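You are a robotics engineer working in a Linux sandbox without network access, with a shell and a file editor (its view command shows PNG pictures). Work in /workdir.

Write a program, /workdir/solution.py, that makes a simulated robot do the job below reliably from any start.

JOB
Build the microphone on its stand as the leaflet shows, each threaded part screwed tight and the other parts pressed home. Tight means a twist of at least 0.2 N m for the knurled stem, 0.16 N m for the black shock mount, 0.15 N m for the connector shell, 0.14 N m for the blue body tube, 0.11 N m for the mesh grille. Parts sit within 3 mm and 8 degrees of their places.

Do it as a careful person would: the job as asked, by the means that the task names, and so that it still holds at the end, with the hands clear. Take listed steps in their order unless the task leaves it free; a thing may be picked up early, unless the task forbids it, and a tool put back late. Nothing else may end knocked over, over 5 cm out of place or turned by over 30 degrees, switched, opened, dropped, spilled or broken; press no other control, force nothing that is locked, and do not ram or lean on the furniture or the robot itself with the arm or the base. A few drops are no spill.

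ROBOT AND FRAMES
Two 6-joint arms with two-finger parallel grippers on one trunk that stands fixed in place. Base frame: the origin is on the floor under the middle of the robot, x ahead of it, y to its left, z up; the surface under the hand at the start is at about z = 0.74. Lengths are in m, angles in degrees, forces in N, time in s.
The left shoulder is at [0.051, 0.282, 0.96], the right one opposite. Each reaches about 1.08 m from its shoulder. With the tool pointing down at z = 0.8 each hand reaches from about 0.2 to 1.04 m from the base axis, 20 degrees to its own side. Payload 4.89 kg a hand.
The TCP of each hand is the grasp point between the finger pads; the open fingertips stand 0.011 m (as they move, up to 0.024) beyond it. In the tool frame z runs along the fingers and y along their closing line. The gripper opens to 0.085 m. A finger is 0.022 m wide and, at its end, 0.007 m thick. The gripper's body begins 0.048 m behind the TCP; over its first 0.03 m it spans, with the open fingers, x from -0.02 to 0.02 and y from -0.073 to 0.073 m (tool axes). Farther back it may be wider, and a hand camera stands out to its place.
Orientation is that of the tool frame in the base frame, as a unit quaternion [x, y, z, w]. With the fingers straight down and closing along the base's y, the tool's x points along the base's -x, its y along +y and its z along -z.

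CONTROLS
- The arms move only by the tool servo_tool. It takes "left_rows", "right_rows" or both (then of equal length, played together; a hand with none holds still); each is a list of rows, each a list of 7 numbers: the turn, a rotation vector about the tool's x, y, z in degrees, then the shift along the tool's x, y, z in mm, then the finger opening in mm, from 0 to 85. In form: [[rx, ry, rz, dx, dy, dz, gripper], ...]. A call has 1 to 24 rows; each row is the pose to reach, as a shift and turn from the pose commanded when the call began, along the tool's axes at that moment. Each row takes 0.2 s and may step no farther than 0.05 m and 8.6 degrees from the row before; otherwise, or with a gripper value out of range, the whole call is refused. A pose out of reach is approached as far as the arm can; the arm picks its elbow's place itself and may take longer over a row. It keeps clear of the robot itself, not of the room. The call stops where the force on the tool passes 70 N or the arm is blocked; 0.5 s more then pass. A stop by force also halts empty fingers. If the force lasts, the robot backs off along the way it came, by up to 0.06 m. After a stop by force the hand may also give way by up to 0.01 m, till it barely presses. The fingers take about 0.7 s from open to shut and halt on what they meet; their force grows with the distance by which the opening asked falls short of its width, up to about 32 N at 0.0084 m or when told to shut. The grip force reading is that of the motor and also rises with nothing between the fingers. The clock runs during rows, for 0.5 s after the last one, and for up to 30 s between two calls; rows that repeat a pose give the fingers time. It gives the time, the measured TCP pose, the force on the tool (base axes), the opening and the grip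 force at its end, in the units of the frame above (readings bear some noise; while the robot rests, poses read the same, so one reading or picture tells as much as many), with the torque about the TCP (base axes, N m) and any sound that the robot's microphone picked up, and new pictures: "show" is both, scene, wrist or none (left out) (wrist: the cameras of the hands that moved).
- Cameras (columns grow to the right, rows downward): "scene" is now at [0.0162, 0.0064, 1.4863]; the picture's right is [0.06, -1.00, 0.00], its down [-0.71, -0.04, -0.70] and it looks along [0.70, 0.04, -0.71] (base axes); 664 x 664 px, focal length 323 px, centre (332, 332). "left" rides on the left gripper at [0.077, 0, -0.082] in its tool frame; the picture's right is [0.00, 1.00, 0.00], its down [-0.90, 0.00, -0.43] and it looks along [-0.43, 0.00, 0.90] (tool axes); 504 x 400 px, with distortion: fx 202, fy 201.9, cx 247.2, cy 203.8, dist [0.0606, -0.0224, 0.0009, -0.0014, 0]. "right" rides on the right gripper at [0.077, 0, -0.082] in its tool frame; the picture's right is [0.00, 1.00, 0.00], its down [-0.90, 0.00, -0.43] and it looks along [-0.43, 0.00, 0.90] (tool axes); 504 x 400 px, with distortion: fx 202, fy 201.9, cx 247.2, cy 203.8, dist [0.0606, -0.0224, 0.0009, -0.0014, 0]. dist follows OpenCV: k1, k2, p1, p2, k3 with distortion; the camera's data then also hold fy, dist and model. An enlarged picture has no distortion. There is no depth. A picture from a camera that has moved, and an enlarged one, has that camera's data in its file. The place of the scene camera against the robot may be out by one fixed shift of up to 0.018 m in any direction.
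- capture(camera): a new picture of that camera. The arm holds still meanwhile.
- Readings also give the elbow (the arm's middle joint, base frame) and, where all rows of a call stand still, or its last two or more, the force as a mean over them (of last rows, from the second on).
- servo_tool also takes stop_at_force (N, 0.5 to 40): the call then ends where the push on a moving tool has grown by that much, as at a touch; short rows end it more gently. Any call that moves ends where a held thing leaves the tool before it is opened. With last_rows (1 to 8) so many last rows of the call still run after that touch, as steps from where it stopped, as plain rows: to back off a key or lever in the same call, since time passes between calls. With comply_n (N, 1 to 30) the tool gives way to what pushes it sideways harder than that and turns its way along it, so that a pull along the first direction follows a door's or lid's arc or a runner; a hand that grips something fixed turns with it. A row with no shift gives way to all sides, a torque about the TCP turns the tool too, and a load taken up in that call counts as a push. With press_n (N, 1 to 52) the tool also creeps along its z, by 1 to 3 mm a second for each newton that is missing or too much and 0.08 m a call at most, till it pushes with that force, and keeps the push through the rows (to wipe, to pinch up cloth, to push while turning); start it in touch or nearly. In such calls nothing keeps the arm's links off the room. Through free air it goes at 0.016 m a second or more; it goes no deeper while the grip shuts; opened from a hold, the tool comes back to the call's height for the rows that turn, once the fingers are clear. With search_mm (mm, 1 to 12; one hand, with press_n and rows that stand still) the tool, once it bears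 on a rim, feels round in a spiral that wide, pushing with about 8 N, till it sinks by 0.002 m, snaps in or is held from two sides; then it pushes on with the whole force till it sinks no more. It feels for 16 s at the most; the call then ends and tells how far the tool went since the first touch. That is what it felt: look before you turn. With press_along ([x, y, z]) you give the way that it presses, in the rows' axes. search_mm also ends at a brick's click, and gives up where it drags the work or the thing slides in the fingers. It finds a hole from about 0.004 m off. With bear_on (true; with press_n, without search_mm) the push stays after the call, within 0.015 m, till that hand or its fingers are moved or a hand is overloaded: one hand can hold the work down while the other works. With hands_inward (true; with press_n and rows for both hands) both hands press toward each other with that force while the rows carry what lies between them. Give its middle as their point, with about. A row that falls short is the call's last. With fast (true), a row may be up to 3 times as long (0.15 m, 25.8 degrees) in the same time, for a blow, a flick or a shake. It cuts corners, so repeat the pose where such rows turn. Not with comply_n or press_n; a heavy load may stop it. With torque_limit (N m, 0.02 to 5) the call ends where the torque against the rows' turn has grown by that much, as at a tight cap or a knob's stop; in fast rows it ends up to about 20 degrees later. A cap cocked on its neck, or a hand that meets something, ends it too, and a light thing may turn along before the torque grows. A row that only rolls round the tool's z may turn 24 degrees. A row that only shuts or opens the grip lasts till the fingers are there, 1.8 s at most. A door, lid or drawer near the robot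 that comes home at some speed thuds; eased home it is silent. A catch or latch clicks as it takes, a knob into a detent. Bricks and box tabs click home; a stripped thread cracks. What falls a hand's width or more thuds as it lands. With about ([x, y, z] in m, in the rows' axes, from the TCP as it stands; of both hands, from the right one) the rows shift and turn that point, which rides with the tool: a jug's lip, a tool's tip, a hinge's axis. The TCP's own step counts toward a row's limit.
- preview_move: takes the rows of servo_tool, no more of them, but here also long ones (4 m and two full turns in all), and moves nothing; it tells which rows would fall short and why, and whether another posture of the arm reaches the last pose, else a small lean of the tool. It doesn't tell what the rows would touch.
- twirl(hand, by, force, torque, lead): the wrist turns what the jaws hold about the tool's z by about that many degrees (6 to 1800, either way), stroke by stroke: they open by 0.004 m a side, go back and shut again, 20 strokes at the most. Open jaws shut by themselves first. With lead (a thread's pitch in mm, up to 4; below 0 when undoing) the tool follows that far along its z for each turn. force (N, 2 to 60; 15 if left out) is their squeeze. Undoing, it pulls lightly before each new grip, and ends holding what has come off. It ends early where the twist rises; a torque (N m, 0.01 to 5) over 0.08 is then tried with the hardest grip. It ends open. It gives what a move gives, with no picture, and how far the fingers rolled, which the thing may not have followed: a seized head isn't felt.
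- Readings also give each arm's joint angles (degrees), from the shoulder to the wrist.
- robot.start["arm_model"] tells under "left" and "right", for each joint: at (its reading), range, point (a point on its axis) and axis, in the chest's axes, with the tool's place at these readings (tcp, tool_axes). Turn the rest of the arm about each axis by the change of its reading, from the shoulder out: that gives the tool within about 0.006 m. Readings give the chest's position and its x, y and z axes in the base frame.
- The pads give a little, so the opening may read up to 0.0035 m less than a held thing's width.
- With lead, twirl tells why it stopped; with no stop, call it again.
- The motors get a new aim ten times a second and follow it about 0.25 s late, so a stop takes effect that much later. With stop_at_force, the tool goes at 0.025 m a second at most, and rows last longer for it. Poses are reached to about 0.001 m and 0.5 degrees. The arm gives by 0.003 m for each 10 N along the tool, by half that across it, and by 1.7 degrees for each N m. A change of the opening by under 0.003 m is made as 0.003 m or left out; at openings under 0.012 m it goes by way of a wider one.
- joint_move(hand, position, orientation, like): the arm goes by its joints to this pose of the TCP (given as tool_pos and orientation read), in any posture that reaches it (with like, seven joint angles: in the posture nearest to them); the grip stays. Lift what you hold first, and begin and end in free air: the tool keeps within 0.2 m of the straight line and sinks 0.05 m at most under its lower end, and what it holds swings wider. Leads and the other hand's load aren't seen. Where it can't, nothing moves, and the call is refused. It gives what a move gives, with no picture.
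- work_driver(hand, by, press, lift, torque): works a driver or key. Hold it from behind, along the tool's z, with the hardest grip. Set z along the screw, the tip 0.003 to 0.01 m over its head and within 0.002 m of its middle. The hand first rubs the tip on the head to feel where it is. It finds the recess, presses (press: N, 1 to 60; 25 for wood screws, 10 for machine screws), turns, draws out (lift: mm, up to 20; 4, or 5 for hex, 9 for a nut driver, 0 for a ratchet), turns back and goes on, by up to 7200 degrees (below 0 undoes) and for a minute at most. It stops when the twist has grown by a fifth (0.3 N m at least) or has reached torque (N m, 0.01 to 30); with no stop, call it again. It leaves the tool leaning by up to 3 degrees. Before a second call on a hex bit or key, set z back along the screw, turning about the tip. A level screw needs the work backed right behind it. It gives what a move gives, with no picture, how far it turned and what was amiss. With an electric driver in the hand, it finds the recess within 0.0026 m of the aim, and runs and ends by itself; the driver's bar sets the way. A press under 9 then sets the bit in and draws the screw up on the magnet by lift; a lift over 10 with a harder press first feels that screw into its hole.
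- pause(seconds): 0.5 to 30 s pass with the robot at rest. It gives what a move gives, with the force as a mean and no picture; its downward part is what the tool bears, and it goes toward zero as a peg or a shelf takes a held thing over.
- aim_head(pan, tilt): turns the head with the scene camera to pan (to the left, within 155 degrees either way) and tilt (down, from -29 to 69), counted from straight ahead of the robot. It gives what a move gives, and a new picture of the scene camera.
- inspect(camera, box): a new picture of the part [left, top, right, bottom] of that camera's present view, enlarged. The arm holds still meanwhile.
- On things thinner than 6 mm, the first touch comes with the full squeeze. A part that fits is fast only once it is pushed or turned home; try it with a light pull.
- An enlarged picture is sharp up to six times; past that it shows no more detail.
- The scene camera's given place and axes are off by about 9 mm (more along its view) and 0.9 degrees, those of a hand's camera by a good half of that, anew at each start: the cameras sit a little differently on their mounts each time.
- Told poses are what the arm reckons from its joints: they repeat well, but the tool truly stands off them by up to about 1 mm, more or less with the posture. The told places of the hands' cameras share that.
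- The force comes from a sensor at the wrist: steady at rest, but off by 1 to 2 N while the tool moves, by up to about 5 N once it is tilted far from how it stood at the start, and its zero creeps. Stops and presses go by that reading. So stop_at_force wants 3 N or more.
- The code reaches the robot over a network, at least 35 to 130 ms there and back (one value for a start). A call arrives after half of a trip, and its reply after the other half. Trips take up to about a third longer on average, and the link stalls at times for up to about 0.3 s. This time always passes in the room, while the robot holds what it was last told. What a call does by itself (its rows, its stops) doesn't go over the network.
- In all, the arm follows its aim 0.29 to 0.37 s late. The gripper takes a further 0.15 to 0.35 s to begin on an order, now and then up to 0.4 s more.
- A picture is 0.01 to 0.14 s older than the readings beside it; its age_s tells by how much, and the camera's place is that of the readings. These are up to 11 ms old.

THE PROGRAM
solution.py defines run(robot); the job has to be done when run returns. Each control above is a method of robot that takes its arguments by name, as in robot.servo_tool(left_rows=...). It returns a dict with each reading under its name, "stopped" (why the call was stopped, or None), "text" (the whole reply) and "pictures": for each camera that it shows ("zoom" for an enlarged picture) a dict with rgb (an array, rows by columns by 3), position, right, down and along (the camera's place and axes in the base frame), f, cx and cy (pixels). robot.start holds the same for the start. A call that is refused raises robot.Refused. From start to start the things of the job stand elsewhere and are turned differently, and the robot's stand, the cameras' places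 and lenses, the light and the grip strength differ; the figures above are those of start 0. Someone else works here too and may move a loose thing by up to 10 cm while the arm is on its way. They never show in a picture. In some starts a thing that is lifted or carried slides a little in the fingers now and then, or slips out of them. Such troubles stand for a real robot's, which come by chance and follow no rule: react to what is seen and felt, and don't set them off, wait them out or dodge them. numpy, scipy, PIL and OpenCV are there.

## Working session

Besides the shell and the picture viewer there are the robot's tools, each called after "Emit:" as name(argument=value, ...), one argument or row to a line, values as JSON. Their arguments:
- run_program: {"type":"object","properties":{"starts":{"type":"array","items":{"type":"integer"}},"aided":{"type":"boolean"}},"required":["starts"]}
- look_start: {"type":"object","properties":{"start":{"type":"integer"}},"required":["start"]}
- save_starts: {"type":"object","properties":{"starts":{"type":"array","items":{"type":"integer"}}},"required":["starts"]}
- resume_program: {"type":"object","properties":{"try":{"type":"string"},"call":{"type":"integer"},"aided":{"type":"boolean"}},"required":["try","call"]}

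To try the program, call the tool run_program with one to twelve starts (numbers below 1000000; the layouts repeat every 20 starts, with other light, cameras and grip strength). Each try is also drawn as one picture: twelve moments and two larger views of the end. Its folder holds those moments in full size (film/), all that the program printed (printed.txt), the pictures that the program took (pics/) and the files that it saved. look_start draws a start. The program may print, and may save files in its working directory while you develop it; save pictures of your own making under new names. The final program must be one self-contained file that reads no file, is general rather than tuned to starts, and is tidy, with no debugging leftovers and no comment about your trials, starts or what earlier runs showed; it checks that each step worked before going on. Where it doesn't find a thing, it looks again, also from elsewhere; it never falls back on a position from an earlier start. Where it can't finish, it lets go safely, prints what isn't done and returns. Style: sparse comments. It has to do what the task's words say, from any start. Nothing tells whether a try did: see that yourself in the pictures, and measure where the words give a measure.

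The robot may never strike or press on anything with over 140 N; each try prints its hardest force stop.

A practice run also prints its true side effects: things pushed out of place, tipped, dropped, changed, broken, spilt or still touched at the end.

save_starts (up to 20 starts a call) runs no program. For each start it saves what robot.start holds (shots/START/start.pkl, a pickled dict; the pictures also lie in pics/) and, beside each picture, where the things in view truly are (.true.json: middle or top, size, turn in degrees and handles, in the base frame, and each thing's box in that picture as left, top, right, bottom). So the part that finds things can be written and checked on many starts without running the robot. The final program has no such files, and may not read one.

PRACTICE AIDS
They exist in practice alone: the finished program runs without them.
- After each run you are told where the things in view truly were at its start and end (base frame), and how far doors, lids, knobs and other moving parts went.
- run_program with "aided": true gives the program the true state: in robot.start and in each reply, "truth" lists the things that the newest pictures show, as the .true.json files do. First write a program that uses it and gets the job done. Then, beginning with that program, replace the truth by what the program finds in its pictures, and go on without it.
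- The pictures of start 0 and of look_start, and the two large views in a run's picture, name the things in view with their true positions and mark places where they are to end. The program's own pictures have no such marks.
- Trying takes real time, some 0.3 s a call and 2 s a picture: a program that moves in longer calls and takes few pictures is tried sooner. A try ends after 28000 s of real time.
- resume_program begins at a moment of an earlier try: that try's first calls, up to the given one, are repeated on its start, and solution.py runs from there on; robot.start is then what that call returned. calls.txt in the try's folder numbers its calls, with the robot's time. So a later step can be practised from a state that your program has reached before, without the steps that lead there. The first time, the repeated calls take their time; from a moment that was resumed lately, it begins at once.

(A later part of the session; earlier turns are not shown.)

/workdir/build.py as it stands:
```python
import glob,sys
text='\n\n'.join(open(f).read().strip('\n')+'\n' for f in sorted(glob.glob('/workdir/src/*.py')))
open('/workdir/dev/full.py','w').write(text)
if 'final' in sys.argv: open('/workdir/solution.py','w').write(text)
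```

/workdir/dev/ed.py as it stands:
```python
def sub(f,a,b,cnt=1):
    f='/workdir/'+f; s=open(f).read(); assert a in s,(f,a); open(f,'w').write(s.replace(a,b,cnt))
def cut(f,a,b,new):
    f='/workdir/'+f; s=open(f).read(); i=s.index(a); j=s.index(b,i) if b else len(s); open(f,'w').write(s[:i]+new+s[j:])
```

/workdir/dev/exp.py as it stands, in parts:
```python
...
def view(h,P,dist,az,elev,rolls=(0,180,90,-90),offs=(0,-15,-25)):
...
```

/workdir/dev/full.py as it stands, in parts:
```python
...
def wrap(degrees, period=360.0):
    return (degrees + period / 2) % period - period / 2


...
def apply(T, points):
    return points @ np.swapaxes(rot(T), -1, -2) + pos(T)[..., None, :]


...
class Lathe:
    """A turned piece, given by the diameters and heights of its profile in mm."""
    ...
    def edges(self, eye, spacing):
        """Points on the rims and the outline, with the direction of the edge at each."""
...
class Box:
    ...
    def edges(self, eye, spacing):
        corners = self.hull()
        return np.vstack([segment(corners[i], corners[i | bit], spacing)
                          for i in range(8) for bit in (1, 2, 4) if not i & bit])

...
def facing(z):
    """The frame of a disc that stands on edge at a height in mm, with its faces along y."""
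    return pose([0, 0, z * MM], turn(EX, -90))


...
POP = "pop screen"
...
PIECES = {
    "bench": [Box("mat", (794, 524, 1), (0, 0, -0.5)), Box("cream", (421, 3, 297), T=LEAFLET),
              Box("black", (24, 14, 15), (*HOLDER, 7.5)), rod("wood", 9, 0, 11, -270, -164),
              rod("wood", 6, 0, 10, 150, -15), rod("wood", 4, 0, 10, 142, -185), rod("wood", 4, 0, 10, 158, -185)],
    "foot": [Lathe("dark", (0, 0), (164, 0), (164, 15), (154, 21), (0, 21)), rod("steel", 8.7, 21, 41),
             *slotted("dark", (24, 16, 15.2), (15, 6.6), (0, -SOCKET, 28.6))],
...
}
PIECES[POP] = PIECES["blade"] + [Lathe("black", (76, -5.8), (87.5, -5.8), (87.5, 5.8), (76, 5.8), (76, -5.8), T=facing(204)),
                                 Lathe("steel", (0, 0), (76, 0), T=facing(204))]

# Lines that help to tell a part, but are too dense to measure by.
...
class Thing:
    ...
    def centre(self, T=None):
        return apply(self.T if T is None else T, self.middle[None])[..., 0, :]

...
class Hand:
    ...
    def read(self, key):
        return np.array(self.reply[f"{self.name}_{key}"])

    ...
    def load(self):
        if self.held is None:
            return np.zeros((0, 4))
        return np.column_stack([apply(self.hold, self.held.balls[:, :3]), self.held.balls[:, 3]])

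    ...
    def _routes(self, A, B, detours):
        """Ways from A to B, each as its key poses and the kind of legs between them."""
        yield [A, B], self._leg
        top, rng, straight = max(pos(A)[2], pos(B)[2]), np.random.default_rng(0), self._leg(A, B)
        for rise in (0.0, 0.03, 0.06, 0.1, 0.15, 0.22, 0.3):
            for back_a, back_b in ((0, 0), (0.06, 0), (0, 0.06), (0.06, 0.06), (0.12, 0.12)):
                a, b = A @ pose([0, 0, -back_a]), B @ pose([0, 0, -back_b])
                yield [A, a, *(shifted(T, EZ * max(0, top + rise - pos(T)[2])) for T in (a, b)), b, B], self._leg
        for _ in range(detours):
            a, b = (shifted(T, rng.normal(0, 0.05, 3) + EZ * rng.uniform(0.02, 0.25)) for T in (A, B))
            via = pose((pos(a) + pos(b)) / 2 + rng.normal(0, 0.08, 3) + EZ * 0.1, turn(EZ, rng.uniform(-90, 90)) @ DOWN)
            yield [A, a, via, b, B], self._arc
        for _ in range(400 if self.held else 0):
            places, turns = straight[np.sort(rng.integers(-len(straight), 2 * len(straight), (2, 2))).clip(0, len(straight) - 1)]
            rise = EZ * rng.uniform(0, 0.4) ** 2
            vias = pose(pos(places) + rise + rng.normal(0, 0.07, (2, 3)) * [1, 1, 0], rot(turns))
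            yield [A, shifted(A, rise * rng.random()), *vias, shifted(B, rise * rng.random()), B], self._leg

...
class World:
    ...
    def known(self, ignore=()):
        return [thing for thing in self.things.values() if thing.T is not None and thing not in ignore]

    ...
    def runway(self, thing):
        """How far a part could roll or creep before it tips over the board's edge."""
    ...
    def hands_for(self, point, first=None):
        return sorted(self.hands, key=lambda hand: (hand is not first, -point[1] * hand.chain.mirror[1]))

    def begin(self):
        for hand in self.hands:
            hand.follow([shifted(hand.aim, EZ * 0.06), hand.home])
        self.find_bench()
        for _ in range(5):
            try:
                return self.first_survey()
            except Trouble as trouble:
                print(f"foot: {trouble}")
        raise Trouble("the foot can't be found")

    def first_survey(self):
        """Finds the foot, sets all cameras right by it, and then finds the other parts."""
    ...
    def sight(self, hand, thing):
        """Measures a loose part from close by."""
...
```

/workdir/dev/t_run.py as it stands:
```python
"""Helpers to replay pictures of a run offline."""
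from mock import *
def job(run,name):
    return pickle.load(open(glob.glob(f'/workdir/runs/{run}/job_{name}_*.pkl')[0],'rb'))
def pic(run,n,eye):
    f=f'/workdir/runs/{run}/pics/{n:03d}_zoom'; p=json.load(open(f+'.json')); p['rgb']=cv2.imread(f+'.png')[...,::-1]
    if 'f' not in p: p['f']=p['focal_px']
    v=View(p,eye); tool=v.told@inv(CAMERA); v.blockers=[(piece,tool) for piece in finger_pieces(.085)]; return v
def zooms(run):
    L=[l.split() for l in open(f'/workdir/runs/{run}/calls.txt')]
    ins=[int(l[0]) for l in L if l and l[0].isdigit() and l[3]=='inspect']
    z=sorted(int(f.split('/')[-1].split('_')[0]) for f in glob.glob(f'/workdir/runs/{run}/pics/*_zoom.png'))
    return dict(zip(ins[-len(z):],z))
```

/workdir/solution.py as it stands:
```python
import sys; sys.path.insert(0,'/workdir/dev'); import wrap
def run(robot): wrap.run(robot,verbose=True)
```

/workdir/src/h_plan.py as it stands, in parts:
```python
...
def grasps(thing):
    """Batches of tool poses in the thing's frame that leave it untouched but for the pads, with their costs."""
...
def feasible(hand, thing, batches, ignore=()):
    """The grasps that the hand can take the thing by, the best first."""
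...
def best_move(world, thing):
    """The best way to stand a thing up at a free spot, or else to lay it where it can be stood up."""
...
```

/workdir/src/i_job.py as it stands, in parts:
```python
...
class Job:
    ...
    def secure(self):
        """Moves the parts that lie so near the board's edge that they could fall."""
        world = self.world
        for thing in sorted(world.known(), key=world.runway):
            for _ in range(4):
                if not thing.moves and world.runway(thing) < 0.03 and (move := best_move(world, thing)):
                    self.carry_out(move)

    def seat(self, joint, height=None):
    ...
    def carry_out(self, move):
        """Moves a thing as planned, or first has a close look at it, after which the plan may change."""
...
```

```bash
cd /workdir; cat src/a_geom.py src/b_arm.py src/c_shapes.py
```

```text
"""Builds the studio microphone on its stand, step by step as its leaflet shows."""
import time
from collections import namedtuple
from functools import cached_property

import cv2
import numpy as np
from scipy import ndimage
from scipy.spatial.transform import Rotation

MM = 0.001
EX, EY, EZ = np.eye(3)
DOWN = np.diag([-1.0, 1.0, -1.0])


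class Trouble(Exception):
    """A step went wrong and may be tried again."""


# ---------------------------------------------------------------- geometry

def unit(v):
    v = np.asarray(v, float)
    return v / np.maximum(np.linalg.norm(v, axis=-1, keepdims=True), 1e-12)


def norm(v):
    return np.linalg.norm(v, axis=-1)


def turn(axis, degrees):
    return Rotation.from_rotvec(np.multiply.outer(np.radians(degrees), axis)).as_matrix()


def rotvec(R):
    return Rotation.from_matrix(R).as_rotvec(degrees=True)


def wrap(degrees, period=360.0):
    return (degrees + period / 2) % period - period / 2


def heading(v):
    return np.degrees(np.arctan2(v[..., 1], v[..., 0]))


def angle_between(a, b):
    return np.degrees(np.arccos(np.clip(np.sum(unit(a) * unit(b), axis=-1), -1, 1)))


def pose(p=(0, 0, 0), R=np.eye(3)):
    p, R = np.asarray(p, float), np.asarray(R, float)
    T = np.zeros(np.broadcast_shapes(p.shape[:-1], R.shape[:-2]) + (4, 4))
    T[..., :3, :3], T[..., :3, 3], T[..., 3, 3] = R, p, 1
    return T


def pos(T):
    return T[..., :3, 3]


def rot(T):
    return T[..., :3, :3]


def axis_of(T, i=2):
    return T[..., :3, i]


def inv(T):
    Rt = np.swapaxes(rot(T), -1, -2)
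    return pose(-(Rt @ pos(T)[..., None])[..., 0], Rt)


def apply(T, points):
    return points @ np.swapaxes(rot(T), -1, -2) + pos(T)[..., None, :]


def shifted(T, by):
    return pose(pos(T) + by, rot(T))


def twist(x):
    """The pose for a shift x[:3] and a rotation vector x[3:], in radians."""
    return pose(x[:3], Rotation.from_rotvec(x[3:]).as_matrix())


def swing(a, b):
    """The least rotation that takes direction a to direction b."""
    n = np.cross(a, b)
    if norm(n) < 1e-9:
        n = np.cross(a, EX if abs(unit(a)[0]) < 0.9 else EY)
    return turn(unit(n), angle_between(a, b))


def between(A, B, n):
    """n poses on the straight way from A to B, the last one being B."""
    s = np.arange(1, n + 1)[:, None] / n
    w = np.radians(rotvec(rot(A).T @ rot(B)))
    return pose(pos(A) + s * (pos(B) - pos(A)), rot(A) @ Rotation.from_rotvec(s * w).as_matrix())


def gap(A, B):
    """Distance and angle between poses."""
    trace = np.sum(rot(A) * rot(B), axis=(-1, -2))
    return norm(pos(A) - pos(B)), np.degrees(np.arccos(np.clip((trace - 1) / 2, -1, 1)))


class Solid:
    """An obstacle: a box (three half sizes) or a cylinder along its z (radius, half height)."""

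    def __init__(self, T, half):
        self.T, self.half = T, np.asarray(half, float)

    def distance(self, points):
        q = np.abs((points - pos(self.T)) @ rot(self.T))
        if len(self.half) == 2:
            q = np.stack([np.hypot(q[..., 0], q[..., 1]), q[..., 2]], axis=-1)
        q = q - self.half
        return norm(np.maximum(q, 0)) + np.minimum(q.max(axis=-1), 0)

    def at(self, T):
        return Solid(T @ self.T, self.half)
# ---------------------------------------------------------------- the robot's body

CAMERA = pose([0.077, 0, -0.082], turn(EY, -25.45) @ turn(EZ, 90))
WIDEST = 0.085
PARKED = np.array([0.38, 0.4, 1.33])
HAND_OUTLINE = np.array([(0, 0, 0, 30), (0, 40, -5, 28), (0, -40, -5, 28), (0, 45, -60, 42), (0, -45, -60, 42),
                         (0, 0, -105, 62), (0, 0, -170, 48), (82, 0, -101, 28)]) * MM


def fingertip(opening):
    """How far the fingertips stand beyond the TCP."""
    return np.sqrt(0.057 ** 2 - (opening / 2 - 0.0058) ** 2) - 0.0327


def ball_row(a, b, radius, count):
    return [(*(np.array(a) + s * np.subtract(b, a)), radius) for s in np.linspace(0, 1, count)]


def finger_corners(opening):
    return np.array([(x, side * (opening / 2 + y), fingertip(opening))
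                     for x in (-11 * MM, 11 * MM) for y in (0, 7.5 * MM) for side in (-1, 1)])


def finger_pieces(opening):
    half, tip = opening / 2 / MM, fingertip(opening) / MM
    return [Box("black", (26, 18, 70), (0, side * (half + 8), tip - 34)) for side in (-1, 1)]


def finger_balls(opening):
    half, tip, balls = opening / 2 / MM, fingertip(opening) / MM, []
    for side in (-1, 1):
        for x in (-7.5, 0, 7.5):
            balls += ball_row((x, side * (half + 3.7), tip - 3.7), (x, side * (half + 3.7), tip - 34), 3.7, 6)
        for x in (-3.5, 3.5):
            balls += ball_row((x, side * (half + 9), tip - 11), (x, side * (half + 9), tip - 34), 5, 4)
    return np.array(balls) * MM


def hand_balls(opening):
    half, tip, balls = opening / 2 / MM, fingertip(opening) / MM, []
    for side in (-1, 1):
        for x in (-7, 7):
            balls += ball_row((x, side * (half + 8), tip - 45), (x, side * (half + 22), tip - 51), 10, 2)
            balls += ball_row((x, side * (half + 22), tip - 51), (x, side * 61, -80), 11, 4)[1:]
        for x in (-10, 10):
            balls += ball_row((x, side * (half + 7), tip - 48), (x, side * 14, -78), 10, 4)
        balls += ball_row((0, side * 12, -68), (0, side * 22, -88), 22, 2)
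    balls += ball_row((0, 0, -128), (0, 0, -190), 43, 4)
    balls += [(82, 0, -101, 26), (55, 0, -113, 14), (-42, 0, -97, 22), (-42, 0, -112, 22)]
    return np.array(balls) * MM


class Chain:
    """Kinematics of one arm with its elbow up; the right arm is the mirror image of the left."""

    def __init__(self, model, chest):
        point, axis = np.array(model["point"]), np.array(model["axis"])
        self.mirror = np.array([1, np.sign(point[0, 1]), 1])
        self.base = (point[0] + chest) * self.mirror
        self.limits = np.delete(np.array(model["range"]), 2, axis=0)
        across = axis[1]
        flat = lambda v: norm(v - across * (v @ across))
        self.upper, self.fore = flat(point[3] - point[1]), flat(point[4] - point[3])
        self.offset = abs((point[5] - point[0]) @ across)
        self.link = abs((point[6] - point[5]) @ axis[5])
        self.tool = abs((np.array(model["tcp"]) - point[5]) @ axis[6])

    def inverse(self, T):
        """Joint angles for poses, and how far they stay from limits and singularities, in degrees."""
        x, z = axis_of(T, 0) * self.mirror, axis_of(T) * self.mirror
        w = pos(T) * self.mirror - self.tool * z - self.base
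        r = np.maximum(norm(w[..., :2]), self.offset + 1e-6)
        pan = np.arctan2(w[..., 1], w[..., 0]) + np.arcsin(self.offset / r)
        e, n = self._plane(pan)
        dip = np.arctan2(-np.sum(z * e, -1), -z[..., 2])
        link = e * np.cos(dip)[..., None] - EZ * np.sin(dip)[..., None]
        w = w - self.link * link
        out, up = np.sum(w * e, -1), w[..., 2]
        bend = (out ** 2 + up ** 2 - self.upper ** 2 - self.fore ** 2) / (2 * self.upper * self.fore)
        elbow = np.arccos(np.clip(bend, -1, 1))
        lift = np.arctan2(out, up) - np.arctan2(self.fore * np.sin(elbow), self.upper + self.fore * np.cos(elbow))
        q = np.degrees(np.stack([
            -pan, lift, elbow, lift + elbow - dip, np.arccos(np.clip(-np.sum(z * n, -1), -1, 1)),
            np.arctan2(np.sum(x * np.cross(z, link), -1), -np.sum(x * link, -1))], axis=-1))
        slack = np.minimum(q - self.limits[:, 0], self.limits[:, 1] - q).min(axis=-1)
        for room in (q[..., 2] - 12, 157.5 - q[..., 2], q[..., 4] - 10, 145 - q[..., 4], (r - 0.2) * 500):
            slack = np.minimum(slack, room)
        return q, slack

    @staticmethod
    def _plane(pan):
        c, s, o = np.cos(pan), np.sin(pan), np.zeros_like(pan)
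        return np.stack([c, s, o], -1), np.stack([-s, c, o], -1)

    def _joints(self, q):
        a = np.radians(q)[..., None]
        e, n = self._plane(-a[..., 0, 0])
        lift, fore = a[..., 1, :], a[..., 1, :] + a[..., 2, :]
        dip = fore - a[..., 3, :]
        elbow = self.base + self.upper * (e * np.sin(lift) + EZ * np.cos(lift))
        wrist = elbow + self.fore * (e * np.sin(fore) + EZ * np.cos(fore))
        link = e * np.cos(dip) - EZ * np.sin(dip)
        z = -(e * np.sin(dip) + EZ * np.cos(dip)) * np.sin(a[..., 4, :]) - n * np.cos(a[..., 4, :])
        x = -link * np.cos(a[..., 5, :]) + np.cross(z, link) * np.sin(a[..., 5, :])
        return n, elbow, wrist, link, z, x

    def forward(self, q):
        n, _, wrist, link, z, x = self._joints(q)
        p = wrist - self.offset * n + self.link * link + self.tool * z
        x, z = x * self.mirror, z * self.mirror
        return pose(p * self.mirror, np.stack([x, np.cross(z, x), z], axis=-1))

    def balls(self, q):
        """Centres and radii of balls that cover the arm's links."""
        n, elbow, wrist, link, z, _ = self._joints(q)
        corner = wrist - self.offset * n
        head = corner + self.link * link
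        rods = [(self.base - 0.138 * n, elbow - 0.138 * n, 0.07, 7), (elbow - 0.16 * n, elbow, 0.07, 3),
                (elbow, wrist, 0.052, 11), (wrist + 0.025 * n, corner, 0.054, 5),
                (corner - 0.025 * link, head, 0.052, 4), (head - 0.025 * z, head + 0.04 * z, 0.052, 3)]
        centres = [a + s * (b - a) for a, b, _, count in rods for s in np.linspace(0, 1, count)]
        return np.stack(centres, axis=-2) * self.mirror, np.repeat([r[2] for r in rods], [r[3] for r in rods])
# ---------------------------------------------------------------- what things look like

class Lathe:
    """A turned piece, given by the diameters and heights of its profile in mm."""

    def __init__(self, colour, *profile, T=np.eye(4)):
        self.colour, self.T = colour, T
        self.r, self.z = (np.array(profile, float) * [0.5 * MM, MM]).T
        self.flat = np.diff(self.z) == 0
        self.slope = np.diff(self.r) / np.where(self.flat, 1, np.diff(self.z))
        self.middle = np.array([0, 0, (self.z.min() + self.z.max()) / 2])
        self.reach = np.hypot(self.r.max(), np.ptp(self.z) / 2)

    def hit(self, eye, rays):
        """The multiple of each ray at which it first meets the piece."""
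        r0, r1, z0, z1, k = self.r[:-1], self.r[1:], self.z[:-1], self.z[1:], self.slope
        dz, dd, de = rays[:, 2:], np.sum(rays[:, :2] ** 2, 1, keepdims=True), rays[:, :2] @ eye[:2, None]
        a, b = r0 + k * (eye[2] - z0), k * dz
        A, B, C = dd - b * b, de - a * b, eye[:2] @ eye[:2] - a * a
        with np.errstate(all="ignore"):
            t = (z0 - eye[2]) / dz
            rho = np.sqrt(eye[:2] @ eye[:2] + 2 * t * de + t * t * dd)
            best = np.where(self.flat & (t > 0) & ((rho - r0) * (rho - r1) <= 0), t, np.inf)
            for sign in (-1, 1):
                t = (-B + sign * np.sqrt(B * B - A * C)) / A
                z = eye[2] + t * dz
                best = np.where(~self.flat & (t > 0) & (t < best) & ((z - z0) * (z - z1) <= 0), t, best)
        return best.min(axis=1)

    def edges(self, eye, spacing):
        """Points on the rims and the outline, with the direction of the edge at each."""
        out = []
        for r, z in sorted(set(zip(self.r, self.z))):
            n = max(8, int(2 * np.pi * r / spacing))
            ring = turn(EZ, np.arange(n) * 360 / n)
            if r > 0:
                out.append(np.hstack([ring[:, :, 0] * r + EZ * z, ring[:, :, 1]]))
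        for i in np.flatnonzero(~self.flat):
            c = (self.r[i] + self.slope[i] * (eye[2] - self.z[i])) / max(norm(eye[:2]), 1e-9)
            for sign in (-1, 1) if abs(c) < 1 else ():
                way = turn(EZ, heading(eye) + sign * np.degrees(np.arccos(c)))[:, 0]
                out.append(segment(*(way * self.r[j] + EZ * self.z[j] for j in (i, i + 1)), spacing))
        return np.vstack(out)

    def solids(self):
        rims = [(self.r[i:i + 2].max(), *self.z[i:i + 2]) for i in np.flatnonzero(np.diff(self.z) > 0)]
        return [Solid(pose([0, 0, (low + high) / 2]), [r, (high - low) / 2])
                for r, low, high in rims or [(self.r.max(), self.z[0] - MM, self.z[0] + MM)]]

    def hull(self):
        ring = turn(EZ, np.arange(0, 360, 15))[:, :, 0]
        return (ring[:, None] * self.r[:, None] + EZ * self.z[:, None]).reshape(-1, 3)


class Box:
    """A block, given by its size and its middle in mm."""

    def __init__(self, colour, size, middle=(0, 0, 0), T=np.eye(4)):
        self.colour, self.T = colour, T
        self.half, self.middle = np.array(size) * MM / 2, np.array(middle) * MM
        self.reach = norm(self.half)

    def hit(self, eye, rays):
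        with np.errstate(all="ignore"):
            a, b = ((self.middle + sign * self.half - eye) / rays for sign in (-1, 1))
        near, far = np.minimum(a, b).max(axis=1), np.maximum(a, b).min(axis=1)
        return np.where((near <= far) & (near > 0), near, np.inf)

    def edges(self, eye, spacing):
        corners = self.hull()
        return np.vstack([segment(corners[i], corners[i | bit], spacing)
                          for i in range(8) for bit in (1, 2, 4) if not i & bit])

    def solids(self):
        return [Solid(pose(self.middle), self.half)]

    def hull(self):
        return self.middle + self.half * [(x, y, z) for x in (-1, 1) for y in (-1, 1) for z in (-1, 1)]


class Line:
    """An upright line on a cylinder, given by its diameter, bearing and ends in mm."""

    def __init__(self, diameter, bearing, *heights):
        self.ends = [turn(EZ, bearing) @ [diameter / 2 * MM, 0, z * MM] for z in heights]

    def edges(self, eye, spacing):
        return segment(*self.ends, spacing)


def segment(a, b, spacing):
    n = int(norm(b - a) / spacing + 0.3)
    s = (np.arange(n)[:, None] + 0.5) / max(n, 1)
    return np.hstack([a + s * (b - a), np.tile(unit(b - a), (n, 1))])


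def rod(colour, diameter, bottom, top, x=0, y=0):
    return Lathe(colour, (0, bottom), (diameter, bottom), (diameter, top), (0, top), T=pose([x * MM, y * MM, 0]))


def facing(z):
    """The frame of a disc that stands on edge at a height in mm, with its faces along y."""
    return pose([0, 0, z * MM], turn(EX, -90))


def slotted(colour, size, slot, middle):
    """Four walls round an upright slot."""
    (a, b, h), (c, d), (x, y, z) = size, slot, middle
    return ([Box(colour, (a, (b - d) / 2, h), (x, y + s * (b + d) / 4, z)) for s in (-1, 1)]
            + [Box(colour, ((a - c) / 2, d, h), (x + s * (a + c) / 4, y, z)) for s in (-1, 1)])


def first_hit(placed, eye, rays):
    """For rays from an eye, the multiple at which each first meets one of the placed pieces, and which."""
    best, which = np.full(len(rays), np.inf), np.full(len(rays), -1)
    ways = unit(rays)
    for i, (piece, T) in enumerate(placed):
        to = pos(T) + rot(T) @ piece.middle - eye
        near = np.flatnonzero(to @ to - (ways @ to) ** 2 < piece.reach ** 2)
        if len(near):
            t = piece.hit((eye - pos(T)) @ rot(T), rays[near] @ rot(T))
            which[near[t < best[near]]] = i
            best[near] = np.minimum(best[near], t)
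    return best, which
```

```bash
cd /workdir; cat src/e_vision.py; sed -n 178,222p src/f_hand.py
```

```text
# ---------------------------------------------------------------- seeing

BINS = 8
STILL = np.zeros((1, 3), np.float32)
FIXED = 1e-3
JITTER = (0.05, 0.05, 0.1, 0.01, 0.01, 0.02)


class Thing:
    """The pieces of a rigid thing, and its pose where that is known."""

    def __init__(self, name):
        self.name, self.T, self.hint, self.seen_by, self.moves = name, None, None, None, 0
        self.pieces, self.solids, self.refuted = [], [], []
        self.round = all(isinstance(p, Lathe) and np.allclose(p.T, np.eye(4)) for p in PIECES[name])
        self.add(name, np.eye(4))

    def add(self, name, T):
        self.pieces += [(piece, T @ piece.T) for piece in PIECES[name]]
        self.solids += [solid.at(T @ piece.T) for piece in PIECES[name] for solid in piece.solids()]
        self.hull = np.vstack([apply(P, piece.hull()) for piece, P in self.pieces])
        self.middle = (self.hull.min(axis=0) + self.hull.max(axis=0)) / 2
        self.reach = norm(self.hull - self.middle).max()

    def distance(self, points):
        """How far points, given in its own frame, lie outside the thing."""
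        return np.min([solid.distance(points) for solid in self.solids], axis=0)

    @cached_property
    def balls(self):
        """Balls that cover the thing's surface."""
        spans = [np.linspace(low, high, int((high - low) / 0.011) + 2)
                 for low, high in zip(self.hull.min(axis=0) + 2 * MM, self.hull.max(axis=0) - 2 * MM)]
        points = np.stack(np.meshgrid(*spans), axis=-1).reshape(-1, 3)
        points = points[np.abs(self.distance(points) + 3 * MM) < 7 * MM]
        return np.column_stack([points, np.full(len(points), 2.5 * MM)])

    def lose(self, why="is not where it was"):
        self.refuted.append(self.centre())
        self.T = None
        raise Trouble(f"the {self.name} {why}")

    def placed(self, T=None):
        T = self.T if T is None else T
        return [(piece, T @ P) for piece, P in self.pieces]

    def centre(self, T=None):
        return apply(self.T if T is None else T, self.middle[None])[..., 0, :]

    @property
    def tilt(self):
        return angle_between(axis_of(self.T), EZ)

    def resting(self, tilt, yaws):
        """Poses that rest on the level z = 0, with the thing's middle over the origin."""
        R = turn(EZ, np.asarray(yaws, float)) @ turn(EX if tilt > 0 else EY, tilt)
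        return pose(-(R @ self.middle) * [1, 1, 0] - EZ * (self.hull @ R[0, 2]).min(), R)

    def stances(self, tilts, step):
        spans = [360 if tilt % 180 or self.name == "foot" else 1 if self.round else 180 for tilt in tilts]
        return np.concatenate([self.resting(tilt, np.arange(0, span, step)) for tilt, span in zip(tilts, spans)])


class Eye:
    """A camera, with the pose by which it truly sits off its given place, and how it sees the mat's colour."""

    def __init__(self):
        self.fix, self.mat = np.eye(4), None


class View:
    """An undistorted picture, and the pieces of the robot that stand in it."""

    def __init__(self, picture, eye, blockers=()):
        axes = np.column_stack([picture[key] for key in ("right", "down", "along")])
        self.told = pose(picture["position"], Rotation.from_matrix(axes).as_matrix())
        self.eye, self.blockers, self.jitter = eye, list(blockers), np.eye(4)
        self.f, self.c = picture["f"], np.array([picture["cx"], picture["cy"]]) - 0.5
        self.rgb = cv2.GaussianBlur(np.asarray(picture["rgb"], np.float32), (0, 0), 1.1)
        self.size = np.array(self.rgb.shape[1::-1])
        self.slopes = [cv2.Scharr(image, -1, *way, scale=1 / 32) for image in
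                       (self.rgb, cv2.GaussianBlur(self.rgb, (0, 0), 3.5)) for way in ((1, 0), (0, 1))]
        self.noise = max(np.median(norm(self.slopes[0][::3, ::3])), 0.25)
        self._lines, self._maps = None, {}

    @property
    def T(self):
        return self.told @ self.eye.fix @ self.jitter

    def project(self, points):
        T = self.T
        q = (points - pos(T)) @ rot(T)
        return q[..., :2] / np.maximum(q[..., 2:], 1e-6) * self.f + self.c

    def rays(self, uv):
        return np.append((uv - self.c) / self.f, np.ones_like(uv[..., :1]), axis=-1) @ rot(self.T).T

    def shows(self, points, margin=3):
        uv = self.project(points)
        return np.all((uv > margin) & (uv < self.size - 1 - margin), axis=-1)

    def sees(self, points, others):
        eye = pos(self.T)
        return self.shows(points) & (first_hit(self.blockers + others, eye, points - eye)[0] > 1)

    def pixel(self, point):
        """The width that a pixel covers at a point."""
        return max((point - pos(self.T)) @ axis_of(self.T), 0.02) / self.f

    def edges(self, thing, T, spacing, others=(), sources=None):
        """The thing's edge points that nothing hides, their normals in the picture, and how many there could be."""
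        eye, placed = pos(self.T), thing.placed(T)
        sources = sources or placed
        found = [piece.edges((eye - pos(P)) @ rot(P), spacing) for piece, P in sources]
        points = np.vstack([apply(P, e[:, :3]) for e, (_, P) in zip(found, sources)])
        ways = np.vstack([e[:, 3:] @ rot(P).T for e, (_, P) in zip(found, sources)])
        along = (self.project(points + ways * 1e-4) - self.project(points)) * 1e4
        rays = points - eye
        own = first_hit(placed, eye, rays)[0] > 1 - 0.4 * MM / norm(rays)
        own &= norm(along) * norm(rays) / self.f > 0.3
        seen = own & (first_hit(others, eye, rays)[0] > 1 - 0.4 * MM / norm(rays))
        return points[seen], unit(along[seen])[:, ::-1] * [1, -1], own.sum()

    def surface(self, thing, T, count=9):
        """Points spread over the side of the thing that faces the camera, and the map of each one's colour."""
        uv, placed = self.project(apply(T, thing.hull)), thing.placed(T)
        s = (np.arange(count) + 0.5) / count
        rays = self.rays(uv.min(axis=0) + np.ptp(uv, axis=0) * np.stack(np.meshgrid(s, s), -1).reshape(-1, 2))
        t, which = first_hit(placed, pos(self.T), rays)
        colours = np.array([BINS + ["glittering", *COLOURS].index(piece.colour) for piece, _ in placed])
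        return pos(self.T) + rays[which >= 0] * t[which >= 0, None], colours[which[which >= 0]]

    def sharpness(self, slopes, nx, ny):
        """The slope along a direction, and from 0 to 1 how much sharper it is than shading and noise."""
        def size(i, x, y):
            g = slopes[i] * x + slopes[i + 1] * y
            return np.sqrt(np.einsum("...i,...i", g, g))
        across = size(0, nx, ny)
        sharp = np.maximum(across - 0.7 * size(0, -ny, nx) - size(2, nx, ny) - 0.7 * self.noise, 0)
        return across, sharp / (sharp + 1.5 * self.noise)

    def maps(self, cell):
        """Evidence for an edge in each direction, in any, and for each colour, in cells of so many pixels."""
        if self._lines is None:
            angles = np.arange(BINS, dtype=np.float32) * np.float32(np.pi / BINS)
            self._lines = [self.sharpness(self.slopes, np.cos(a), np.sin(a))[1] for a in angles]
        mat = self.eye.mat
        if (key := (cell, mat is None)) not in self._maps:
            maps = np.array([cv2.dilate(m, np.ones((cell | 1,) * 2))[::cell, ::cell] for m in self._lines])
            clutter = maps.mean(axis=0)
            grain = np.percentile(ndimage.uniform_filter(clutter, 5), 30)
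            maps = [*(maps - grain - 0.14), clutter - grain]
            if mat is not None:
                r, g, b = np.moveaxis(np.log((self.rgb[::cell, ::cell] + 8) / (mat + 8)), -1, 0)
                shade = np.dstack([r - b, g - (r + b) / 2, (r + g + b) / 3])
                cost = np.array([np.sum(((shade - mean) / spread) ** 2 + 2 * np.log(spread), -1)
                                 for mean, spread in COLOURS.values()])
                maps += list(np.exp((cost.min(axis=0) - cost) / 4) - 0.5)
            maps = self._maps[key] = np.array(maps, np.float32)
            maps[:, [0, -1]] = maps[:, :, [0, -1]] = 0
        return self._maps[key]

    def lookup(self, cell, layers, points, shifts=STILL):
        """The mean of the maps at the points, for each shift along the camera's axes."""
        maps, T = self.maps(cell), self.T
        q = ((points - pos(T)) @ rot(T)).astype(np.float32)
        scale = np.float32(self.f / cell) / np.maximum(q[:, 2] + shifts[:, 2:], np.float32(0.01))
        u, v = (np.clip((q[:, i] + shifts[:, i:i + 1]) * scale + np.float32(self.c[i] / cell + 0.5),
                        0, maps.shape[2 - i] - 1).astype(np.int32) for i in (0, 1))
        index = (layers.astype(np.int32) * maps.shape[1] + v) * maps.shape[2] + u
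        return maps.take(index).sum(axis=1) / max(len(points), 1)

    def halo(self, thing, T, cell):
        """Points that the picture shows just outside the thing's outline."""
        uv, ways = self.project(apply(T, thing.hull)), turn(EZ, np.arange(0, 360, 15.0))[:, :2, 0]
        outline, px = uv[(uv @ ways.T).argmax(axis=0)], self.pixel(thing.centre(T))
        uv = [outline + s * (np.roll(outline, -1, axis=0) - outline) + ways * (cell + margin * MM / px)
              for s, margin in ((0, 2), (0.5, 2), (0.25, 5), (0.75, 5), (0, 8), (0.5, 8))]
        return pos(self.T) + self.rays(np.vstack(uv)) * px * self.f

    def evidence(self, thing, T, cell, shifts=STILL, others=(), grain=9, loose=False):
        """How much the picture speaks for the thing at a pose. A loose thing should have plain ground round it."""
        sources = thing.placed(T) + [(mark, T) for mark in MARKS.get(thing.name, [])]
        points, normals, count = self.edges(thing, T, thing.reach / grain, others, sources)
        share, eye = min(1, len(normals) / (0.5 * count + 1)), pos(self.T)
        score = share * self.lookup(cell, direction_bin(normals), points, shifts)
        if self.eye.mat is not None:
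            points, colours = self.surface(thing, T, grain)
            seen = first_hit(others, eye, points - eye)[0] > 1
            score += share * (1.5 if loose else 0.7) * self.lookup(cell, colours[seen], points[seen], shifts)
            if loose:
                halo = self.halo(thing, T, cell)
                halo = halo[np.isinf(first_hit(others, eye, halo - eye)[0])]
                score -= 2.5 * self.lookup(cell, np.full(len(halo), BINS), halo, shifts) + 0.65
                score -= 0.8 * self.lookup(cell, np.resize(colours, len(halo)), halo, shifts)
        return score

    def imprint(self, thing, T):
        """Points along the thing's edges in its own frame, their normals in the picture, and the slopes there."""
        points, normals, _ = self.edges(thing, T, MM, self.blockers)
        across = normals @ rot(self.T)[:, :2].T
        points, normals = np.vstack([points + across * side * 0.7 * MM for side in (-1, 0, 1)]), np.tile(normals, (3, 1))
        shown = self.shows(points, 8)
        return apply(inv(T), points[shown]), normals[shown], self.slopes_at(points[None, shown], normals[shown])[0]

    def slopes_at(self, points, normals):
        uv = self.project(points).astype(np.float32)
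        return sum(cv2.remap(self.slopes[2 + i], uv, None, cv2.INTER_LINEAR) * normals[:, i, None] for i in (0, 1))

    def likeness(self, imprint, poses):
        """For each pose of a thing, how much the picture is like an imprint taken earlier: 1 at the most."""
        points, normals, old = imprint
        new = self.slopes_at(apply(poses, points), normals)
        alike = 2 * np.sum(old * new, -1) / (np.sum(old * old + new * new, -1) + self.noise ** 2)
        return np.maximum(alike, -0.5 * alike).mean(axis=-1)

    def peaks(self, uv, normals, span):
        """Offsets and weights of the edges that cross each normal within a span of pixels."""
        d = np.arange(-span - 1, span + 2)
        line = uv[:, None] + normals[:, None] * d[:, None]
        lines = [(line + normals[:, None, ::-1] * [side, -side]).astype(np.float32) for side in (-2, 0, 2)]
        slopes = [sum(cv2.remap(slope, at, None, cv2.INTER_LINEAR) for at in lines) / 3 for slope in self.slopes]
        across, sharp = self.sharpness(slopes, normals[:, 0, None, None], normals[:, 1, None, None])
        a, b, c = across[:, :-2], across[:, 1:-1], across[:, 2:]
        offsets = d[1:-1] + np.clip((c - a) / np.maximum(4 * b - 2 * a - 2 * c, 1e-6), -0.5, 0.5)
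        return offsets, sharp[:, 1:-1] * (b > a) * (b >= c)


def direction_bin(normals):
    return np.round(heading(normals) * BINS / 180).astype(int) % BINS


def grid(half_x, half_y, step):
    x, y = (np.arange(-round(half / step), round(half / step) + 1) * step for half in (half_x, half_y))
    return np.stack(np.meshgrid(x, y, [0.0]), axis=-1).reshape(-1, 3)


def rate(view, thing, starts, places, step, others=(), grain=9, loose=False):
    """The evidence for the thing in each start pose, shifted to each place."""
    scores = np.full((len(starts), len(places)), -2.0 * loose, np.float32)
    centres = places + thing.centre(starts).mean(axis=0)
    shown = np.flatnonzero(view.shows(centres) | (not loose))
    if len(shown):
        width = 0.4 * norm(centres[shown].mean(axis=0) - pos(view.T))
        patches = np.round((centres[shown] - centres[shown].mean(axis=0))[:, :2] / width)
        for patch in np.unique(patches, axis=0):
            members = shown[np.all(patches == patch, axis=1)]
            middle = places[members].mean(axis=0)
            cell = max(1, round(step / view.pixel(centres[members].mean(axis=0))))
            shifts = ((places[members] - middle) @ rot(view.T)).astype(np.float32)
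            for i, start in enumerate(starts):
                scores[i, members] = view.evidence(thing, shifted(start, middle), cell, shifts, others, grain, loose)
    return scores


def search(views, thing, starts, places, step, others=(), grain=12):
    """Puts the thing at the start pose and place with the most evidence in all views."""
    scores = sum(rate(view, thing, starts, places, step, view.blockers + list(others), grain) for view in views)
    i, j = np.unravel_index(scores.argmax(), scores.shape)
    thing.T = shifted(starts[i], places[j])
    return scores[i, j] / len(views)


def choose(views, thing, poses, marks, others=()):
    """Puts the thing at that one of the poses for which the given edges show best."""
    scores = np.zeros(len(poses))
    for view in views:
        cell = max(2, round(MM / view.pixel(thing.centre())))
        for i, T in enumerate(poses):
            points, normals, _ = view.edges(thing, T, MM, view.blockers + list(others), [(mark, T) for mark in marks])
            scores[i] += view.lookup(cell, direction_bin(normals), points)[0] * len(points)
    thing.T = poses[scores.argmax()]


def fit(views, thing, play, span=2 * MM, others=(), eye_play=None, about=None):
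    """Moves a thing, and with eye_play the camera too, until its edges lie on those of the pictures.

    play gives the expected shifts (mm) and turns (degrees) along the axes of the pose about.
    Returns how well the edges match in each view, from 0 to 1."""
    sigma = np.concatenate([play, eye_play or [FIXED] * 6] + [JITTER] * len(views))
    sigma *= np.tile(np.repeat([MM, np.pi / 180], 3), len(views) + 2)
    total, start, fix = np.zeros(len(sigma)), thing.T, views[0].eye.fix
    about = pose(thing.centre()) if about is None else about
    for reach in (span, span / 2, 0, 0):
        rows = []
        for i, view in enumerate(views):
            px = view.pixel(thing.centre())
            points, normals, _ = view.edges(thing, thing.T, max(5 * px, min(thing.reach / 45, 12 * px)), view.blockers + list(others))
            inside = view.shows(points, 5)
            points, normals = points[inside], normals[inside]
            q = (points - pos(view.T)) @ rot(view.T)
            m = np.column_stack([normals, -np.sum(normals * q[:, :2], 1) / q[:, 2]]) * view.f / q[:, 2:]
            push = m @ rot(view.T).T
            J = np.zeros((len(points), len(sigma)))
            J[:, :6] = np.hstack([push @ rot(about), np.cross(points - pos(about), push) @ rot(about)])
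            J[:, 6:12] = J[:, 12 + 6 * i:18 + 6 * i] = -np.hstack([m, np.cross(q, m)])
            rows.append((view, points, normals, J, max(reach / px, 3)))
        counts = np.array([len(row[1]) for row in rows])
        if counts.min() < 10:
            match = np.zeros(counts.sum())
            break
        widest = int(max(row[4] for row in rows) + 1)
        offsets, weights = map(np.vstack, zip(*(v.peaks(v.project(p), n, widest) for v, p, n, _, _ in rows)))
        J = np.vstack([row[3] for row in rows]) * sigma
        spread = np.repeat([row[4] / 2 for row in rows], counts)[:, None]
        x = np.zeros(len(sigma))
        for shrink in np.geomspace(1, 0.55, 8):
            near = weights * np.exp(-0.5 * ((offsets - (J @ x)[:, None]) / (spread * shrink)) ** 2)
            share = near / (near.sum(axis=1, keepdims=True) + 0.25) / 4
            x = np.linalg.solve(J.T @ (J * share.sum(axis=1)[:, None]) + np.eye(len(x)),
                                J.T @ np.sum(share * offsets, axis=1) - total)
        match = (weights * np.exp(-0.5 * ((offsets - (J @ x)[:, None]) / 1.5) ** 2)).max(axis=1)
        total += x
        step = total * sigma
        thing.T = about @ twist(step[:6]) @ inv(about) @ start
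        if eye_play:
            views[0].eye.fix = fix @ twist(step[6:12])
        for i, view in enumerate(views):
            view.jitter = twist(step[12 + 6 * i:18 + 6 * i])
    for view in views:
        view.jitter = np.eye(4)
    return np.array([part.sum() / max(len(part), 10) for part in np.split(match, np.cumsum(counts)[:-1])])
        """One call of the controller; tells whether it was stopped."""
        local = inv(self.aim) @ np.array(poses)
        rows = np.column_stack([rotvec(rot(local)), pos(local) / MM, np.full(len(local), self.opening / MM)])
        try:
            self.reply = self.robot.servo_tool(**{f"{self.name}_rows": rows.tolist()}, **options)
        except self.robot.Refused as refusal:
            self.fail(f"a move of the {self.name} hand was refused: {refusal}")
        stopped = self.reply["stopped"]
        self.aim = self.pose if stopped or "press_n" in options else poses[-1]
        if self.held and stopped and "left the tool" in stopped:
            name, self.held.hint, self.held = self.held.name, pos(self.aim), None
            self.fail(f"the {name} slipped out of the fingers")
        return bool(stopped)

    def twirl(self, degrees, lead):
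        """Turns what is between the fingers until it resists; returns the angle turned and whether it resisted."""
        self.reply = self.robot.twirl(hand=self.name, by=degrees, force=10, torque=0.08, lead=lead)
        self.aim, self.opening, stopped = self.pose, min(self.width, WIDEST), self.reply["stopped"]
        if stopped and "twist" not in stopped:
            self.fail(f"the {self.name} hand could not turn the part: {stopped}")
        return abs(self.reply["fingers rolled"]), bool(stopped)

    def rest(self, seconds=0.5):
        self.reply = self.robot.pause(seconds=seconds)

    def settle(self, T):
        """Goes straight to a pose in free air, and takes out the drift between command and reading."""
        self.line(T, 0.01)
        self.rest()
        error = pos(self.pose) - pos(T)
        self.aim = pose(pos(T) + error * (0.5 if norm(error) < MM else 1), rot(self.pose))
        self.servo([T])

    def touch(self, way, step, force=4.0):
        """Shifts by a vector until the tool meets something, and tells whether it did."""
        start, count = self.aim, int(norm(way) / step) + 1
        path = between(start, shifted(start, way), count)
        for i in range(0, count, 24):
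            if self.servo(path[i:i + 24], stop_at_force=force):
                if "commanded pose now lies on the row" in self.reply["stopped"]:
                    self.aim = shifted(start, unit(way) * ((pos(self.pose) - pos(start)) @ unit(way)))
                return True
        return False

    def feel(self, T, step, force=5.0):
```

```bash
cd /workdir/dev; cat > t_runway.py <<'EOF'
from t_run import *
import glob
for f in sorted(glob.glob('/workdir/runs/0[56]*/job_damper_*.pkl')):
    try: j=pickle.load(open(f,'rb'))
    except Exception as e: continue
    w=j.world; out=[]
    for th in w.known():
        try: r=w.runway(th)
        except Exception as e: continue
        loc=apply(inv(w.bench.T),th.centre()[None])[0]
        if r<0.06: out.append('%s %.0f (%.0f,%.0f) t%.0f'%(th.name[:5],r/MM,loc[0]/MM,loc[1]/MM,th.tilt))
    n=int(f.split('start')[1].split('/')[0])
    print(f.split('/')[3],n%20,out)
EOF
OMP_NUM_THREADS=1 python t_runway.py | sort -k2 -n
```

```text
050_start0 0 ['tube 26 (246,-252) t90', 'circu 19 (13,-266) t92', 'capsu 43 (340,-242) t95', 'mount 53 (-265,-232) t0', 'stem 23 (-147,-244) t90']
061_start320 0 ['tube 27 (246,-252) t90', 'circu 19 (14,-266) t92', 'capsu 44 (341,-241) t95', 'mount 53 (-265,-232) t0', 'stem 23 (-146,-244) t90']
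057_start1 1 ['dampe 38 (-171,-247) t0', 'circu 42 (341,-243) t92', 'stem 41 (-79,-234) t90']
061_start321 1 ['dampe 38 (-170,-247) t0', 'circu 42 (341,-243) t92', 'stem 40 (-79,-235) t90']
057_start2 2 ['tube 7 (397,-190) t90', 'circu 4 (386,-281) t76', 'grill 43 (360,29) t90']
061_start322 2 ['tube 7 (396,-190) t90', 'circu 4 (386,-281) t76', 'grill 42 (361,28) t90']
062_start342 2 ['tube 7 (397,-190) t90', 'circu 4 (386,-281) t76', 'grill 41 (362,27) t90']
065_start362 2 ['tube 8 (396,-191) t90', 'circu 3 (385,-282) t76', 'grill 43 (360,28) t90']
065_start382 2 ['tube 8 (396,-191) t90', 'circu 3 (385,-282) t76', 'grill 42 (361,27) t90']
050_start3 3 ['circu 10 (124,-275) t76', 'capsu 37 (219,-248) t95', 'stem 51 (-347,-218) t90']
057_start3 3 ['circu 10 (124,-275) t76', 'capsu 36 (219,-249) t95', 'stem 51 (-347,-218) t90']
065_start343 3 ['circu 14 (124,-271) t92', 'capsu 36 (219,-249) t95', 'stem 51 (-347,-217) t90']
057_start4 4 ['deck 39 (130,-246) t0', 'shell 33 (-182,-252) t0', 'circu 32 (321,-253) t92']
061_start324 4 ['deck 39 (129,-246) t0', 'shell 32 (-183,-253) t0', 'circu 31 (321,-254) t92']
050_start5 5 ['dampe 33 (88,-252) t0', 'trans 57 (-8,-228) t0', 'deck 45 (213,-240) t0', 'grill 14 (293,-252) t90']
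065_start345 5 ['dampe 33 (88,-252) t0', 'trans 57 (-8,-228) t0', 'deck 45 (214,-240) t0', 'grill 14 (293,-252) t90']
065_start365 5 ['dampe 33 (88,-252) t0', 'trans 57 (-8,-228) t0', 'deck 45 (213,-240) t0', 'grill 15 (293,-252) t90']
058_start6 6 ['dampe 28 (-66,-257) t0', 'tube 44 (257,-243) t90']
058_start7 7 ['dampe 32 (-168,-253) t0']
058_start8 8 []
062_start328 8 []
058_start9 9 ['deck 45 (315,-240) t0', 'shell 44 (-101,-241) t0', 'stem -14 (407,-256) t90']
065_start349 9 ['deck 45 (315,-240) t0', 'shell 44 (-101,-241) t0', 'stem 39 (-301,-245) t90']
059_start310 10 ['tube 34 (367,-12) t90', 'trans 38 (-242,-247) t0', 'circu 42 (151,-243) t92']
062_start330 10 ['tube 34 (367,-13) t90', 'trans 38 (-242,-247) t0', 'circu 43 (151,-242) t92']
059_start311 11 ['capsu 25 (111,-260) t95']
060_start312 12 ['tube 44 (225,-243) t90', 'circu 49 (138,-236) t92', 'stem 21 (-89,-248) t90']
059_start313 13 ['tube 59 (356,-48) t90', 'capsu 34 (214,-251) t95']
060_start314 14 ['dampe 33 (-118,-252) t0', 'grill 28 (223,-246) t90']
059_start315 15 ['tube 46 (358,-35) t90', 'trans 44 (-81,-241) t0', 'capsu 35 (311,-250) t95']
060_start316 16 ['deck 37 (281,-248) t0', 'capsu 57 (103,-228) t95', 'grill 28 (374,-39) t90']
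060_start317 17 ['dampe 53 (-101,-232) t0', 'tube 23 (259,-244) t90', 'mount 51 (-255,-234) t0']
050_start18 18 ['dampe 28 (34,-257) t0', 'circu 53 (350,-232) t92', 'grill 37 (363,-22) t90']
062_start318 18 ['dampe 28 (34,-257) t0', 'circu 53 (350,-232) t92', 'grill 37 (364,-23) t90']
062_start338 18 ['dampe 28 (35,-257) t0', 'circu 53 (350,-232) t92', 'grill 37 (363,-26) t90']
062_start319 19 ['tube 48 (352,-129) t90', 'stem 27 (-117,-247) t90']
```

```bash
cd /workdir/dev; cat > t_343.py <<'EOF'
from t_run import *
j=job('065_start343','damper'); w=j.world; th=w.things['circuit board']
print(pos(th.T),th.centre(),th.tilt)
for h in w.hands:
    f=feasible(h,th,grasps(th)); print(h.name,len(f),f[0].cost if f else None)
print(best_move(w,th))
j=job('057_start3','damper'); w=j.world; th=w.things['circuit board']
print(pos(th.T),th.centre(),th.tilt)
for h in w.hands:
    f=feasible(h,th,grasps(th)); print(h.name,len(f),f[0].cost if f else None)
m=best_move(w,th); print(m.cost,m.grasp.width)
EOF
OMP_NUM_THREADS=1 python t_343.py; grep -n "circuit" ../runs/057_start3/log.txt | head -20 | cut -c1-200
```

```text
[ 0.412 -0.06   0.746] [ 0.431 -0.076  0.745] 91.99999989198443
left 0 None
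right 0 None
None
[ 0.411 -0.058  0.745] [ 0.427 -0.075  0.751] 75.9999997134013
left 16 2.3455351631013635
right 15 2.2907652803025584
4.58299731344969 0.03
3:  57   118   find circuit board 6 0.65 err [ 1.11  0.38 -5.01] tilt 92/76 yaw 3.0
8:  67   197 sight right circuit board m[0.48 0.55] [0.15 0.66] err [ 0.45 -0.29 -0.51] tilt 77/76 yaw 0.3
9:  67   197 shift circuit board right cost 6.0 lean 16->70 tilt 0 w30 to [ 0.48 -0.05]
10:  75   211 took circuit board w30.0 f 33.9 marks 927 err [ 0.2  -0.55 -0.41] tilt 77/77 yaw 2.4
107: 540  1261 ===== circuit board cpu 153
111: 563  1309 sight right circuit board m[0.59 0.44] [0.65 0.66] err [-0.2  -0.06  0.5 ] tilt 0/0 yaw 0.4
112: 571  1321 took circuit board w1.6 f 29.5 marks 648 err [-0.54  0.54 -0.6 ] tilt 0/0 yaw 0.3
118: 600  1371 upright circuit board m[0.62 0.45] err [-0.33 -0.4  -0.89] tilt 0/0 yaw 0.4 over seat [ 0.36 -1.09]
```

```bash
cd /workdir; cp -r src old/src8; cd dev; python - <<'EOF'
from ed import *
sub('src/i_job.py','''            for _ in range(4):
                if not thing.moves and world.runway(thing) < 0.03 and (move := best_move(world, thing)):
                    self.carry_out(move)
''','''            for _ in range(5):
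                if thing.moves or world.runway(thing) >= 0.03:
                    break
                if move := best_move(world, thing):
                    self.carry_out(move)
                elif thing.seen_by is None:
                    world.sight(world.hands_for(thing.centre())[0], thing)
''')
EOF
cd ..; python build.py final; python -m pyflakes solution.py 2>&1 | head; python - <<'EOF'
import ast,re,collections
s=open('/workdir/solution.py').read(); t=ast.parse(s)
names=[n.name for n in ast.walk(t) if isinstance(n,(ast.FunctionDef,ast.ClassDef))]+[x.id for n in t.body if isinstance(n,ast.Assign) for tg in n.targets for x in ast.walk(tg) if isinstance(x,ast.Name)]
for n in names:
    if len(re.findall(r'\b'+n+r'\b',s))<2: print('unused',n)
print(max(len(l) for l in s.split('\n')), [ (i+1,len(l)) for i,l in enumerate(s.split('\n')) if len(l)>124])
print([l.strip() for l in s.split('\n') if '#' in l])
EOF
```

```text
python3.13: No module named pyflakes
unused wrap
unused run
134 [(441, 125), (750, 134), (891, 129)]
['# ---------------------------------------------------------------- geometry', "# ---------------------------------------------------------------- the robot's body", '# ---------------------------------------------------------------- what things look like', '# ---------------------------------------------------------------- the things of the job', "# Heights of the part's bottom over the board in mm: when home, when set on loosely, when it has surely entered,", '# and when it misses and meets the rim. Then the grasp from above: closing line, width and fingertip height in mm.', '# Then the push that gets it to enter and the one that gets it home (N), or the twist that makes it tight (N m).', "# Mean and spread of red over blue, green over both, and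 brightness, as logarithms against the board's mat.", '# Lines that help to tell a part, but are too dense to measure by.', '# Parts that mirror their surroundings show less plainly than others, by so much.', "# For parts that look much the same end for end: the height of the body's middle, and edges of the upper end alone.", '# The angles from upright at which a part can rest (about its x; below zero, about its y), the likeliest first.', '# ---------------------------------------------------------------- seeing', '# ---------------------------------------------------------------- moving a hand', '# ---------------------------------------------------------------- the bench and what lies on it', '# ---------------------------------------------------------------- choosing grasps and places', '# The ways to hold a part: the line along which the fingers close (None: any way across its axis),', '# the width there, and the heights at which they may touch, in mm.', '# Where on the pad the part may lie: to the side and behind the fingertip in mm, and the cost of that.', "# The round parts have sixteen flat sides. Held by two of them, they don't spin in the fingers.", '# The hand leans, so that its camera sees past the ring to the blade.', '# A part that is laid down may be let go from just over the board, which allows a deeper grasp.', '# ---------------------------------------------------------------- the job', "# A quick stroke springs back from the thread's end, so the last strokes are slow ones."]
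```

```bash
cd /workdir/dev; python - <<'EOF'
from ed import *
sub('src/a_geom.py','''def wrap(degrees, period=360.0):
    return (degrees + period / 2) % period - period / 2


''','')
sub('src/e_vision.py','''            points, normals, _ = view.edges(thing, thing.T, max(5 * px, min(thing.reach / 45, 12 * px)), view.blockers + list(others))
''','''            spacing = max(5 * px, min(thing.reach / 45, 12 * px))
            points, normals, _ = view.edges(thing, thing.T, spacing, view.blockers + list(others))
''')
sub('src/f_hand.py','''            places, turns = straight[np.sort(rng.integers(-len(straight), 2 * len(straight), (2, 2))).clip(0, len(straight) - 1)]
''','''            count = len(straight)
            places, turns = straight[np.sort(rng.integers(-count, 2 * count, (2, 2))).clip(0, count - 1)]
''')
sub('src/d_parts.py','''PIECES[POP] = PIECES["blade"] + [Lathe("black", (76, -5.8), (87.5, -5.8), (87.5, 5.8), (76, 5.8), (76, -5.8), T=facing(204)),
                                 Lathe("steel", (0, 0), (76, 0), T=facing(204))]''','''PIECES[POP] = PIECES["blade"] + [
    Lathe("black", (76, -5.8), (87.5, -5.8), (87.5, 5.8), (76, 5.8), (76, -5.8), T=facing(204)),
    Lathe("steel", (0, 0), (76, 0), T=facing(204))]''')
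sub('build.py',"open('/workdir/dev/full.py','w').write(text)","open('/workdir/dev/full.py','w').write(text+'\\n\\ndef wrap(degrees, period=360.0):\\n    return (degrees + period / 2) % period - period / 2\\n')")
EOF
cd ..; python build.py final; python -c "import solution; print('ok')"; grep -n "open(\|import " solution.py
```

```text
ok
2:import time
3:from collections import namedtuple
4:from functools import cached_property
6:import cv2
7:import numpy as np
8:from scipy import ndimage
9:from scipy.spatial.transform import Rotation
```

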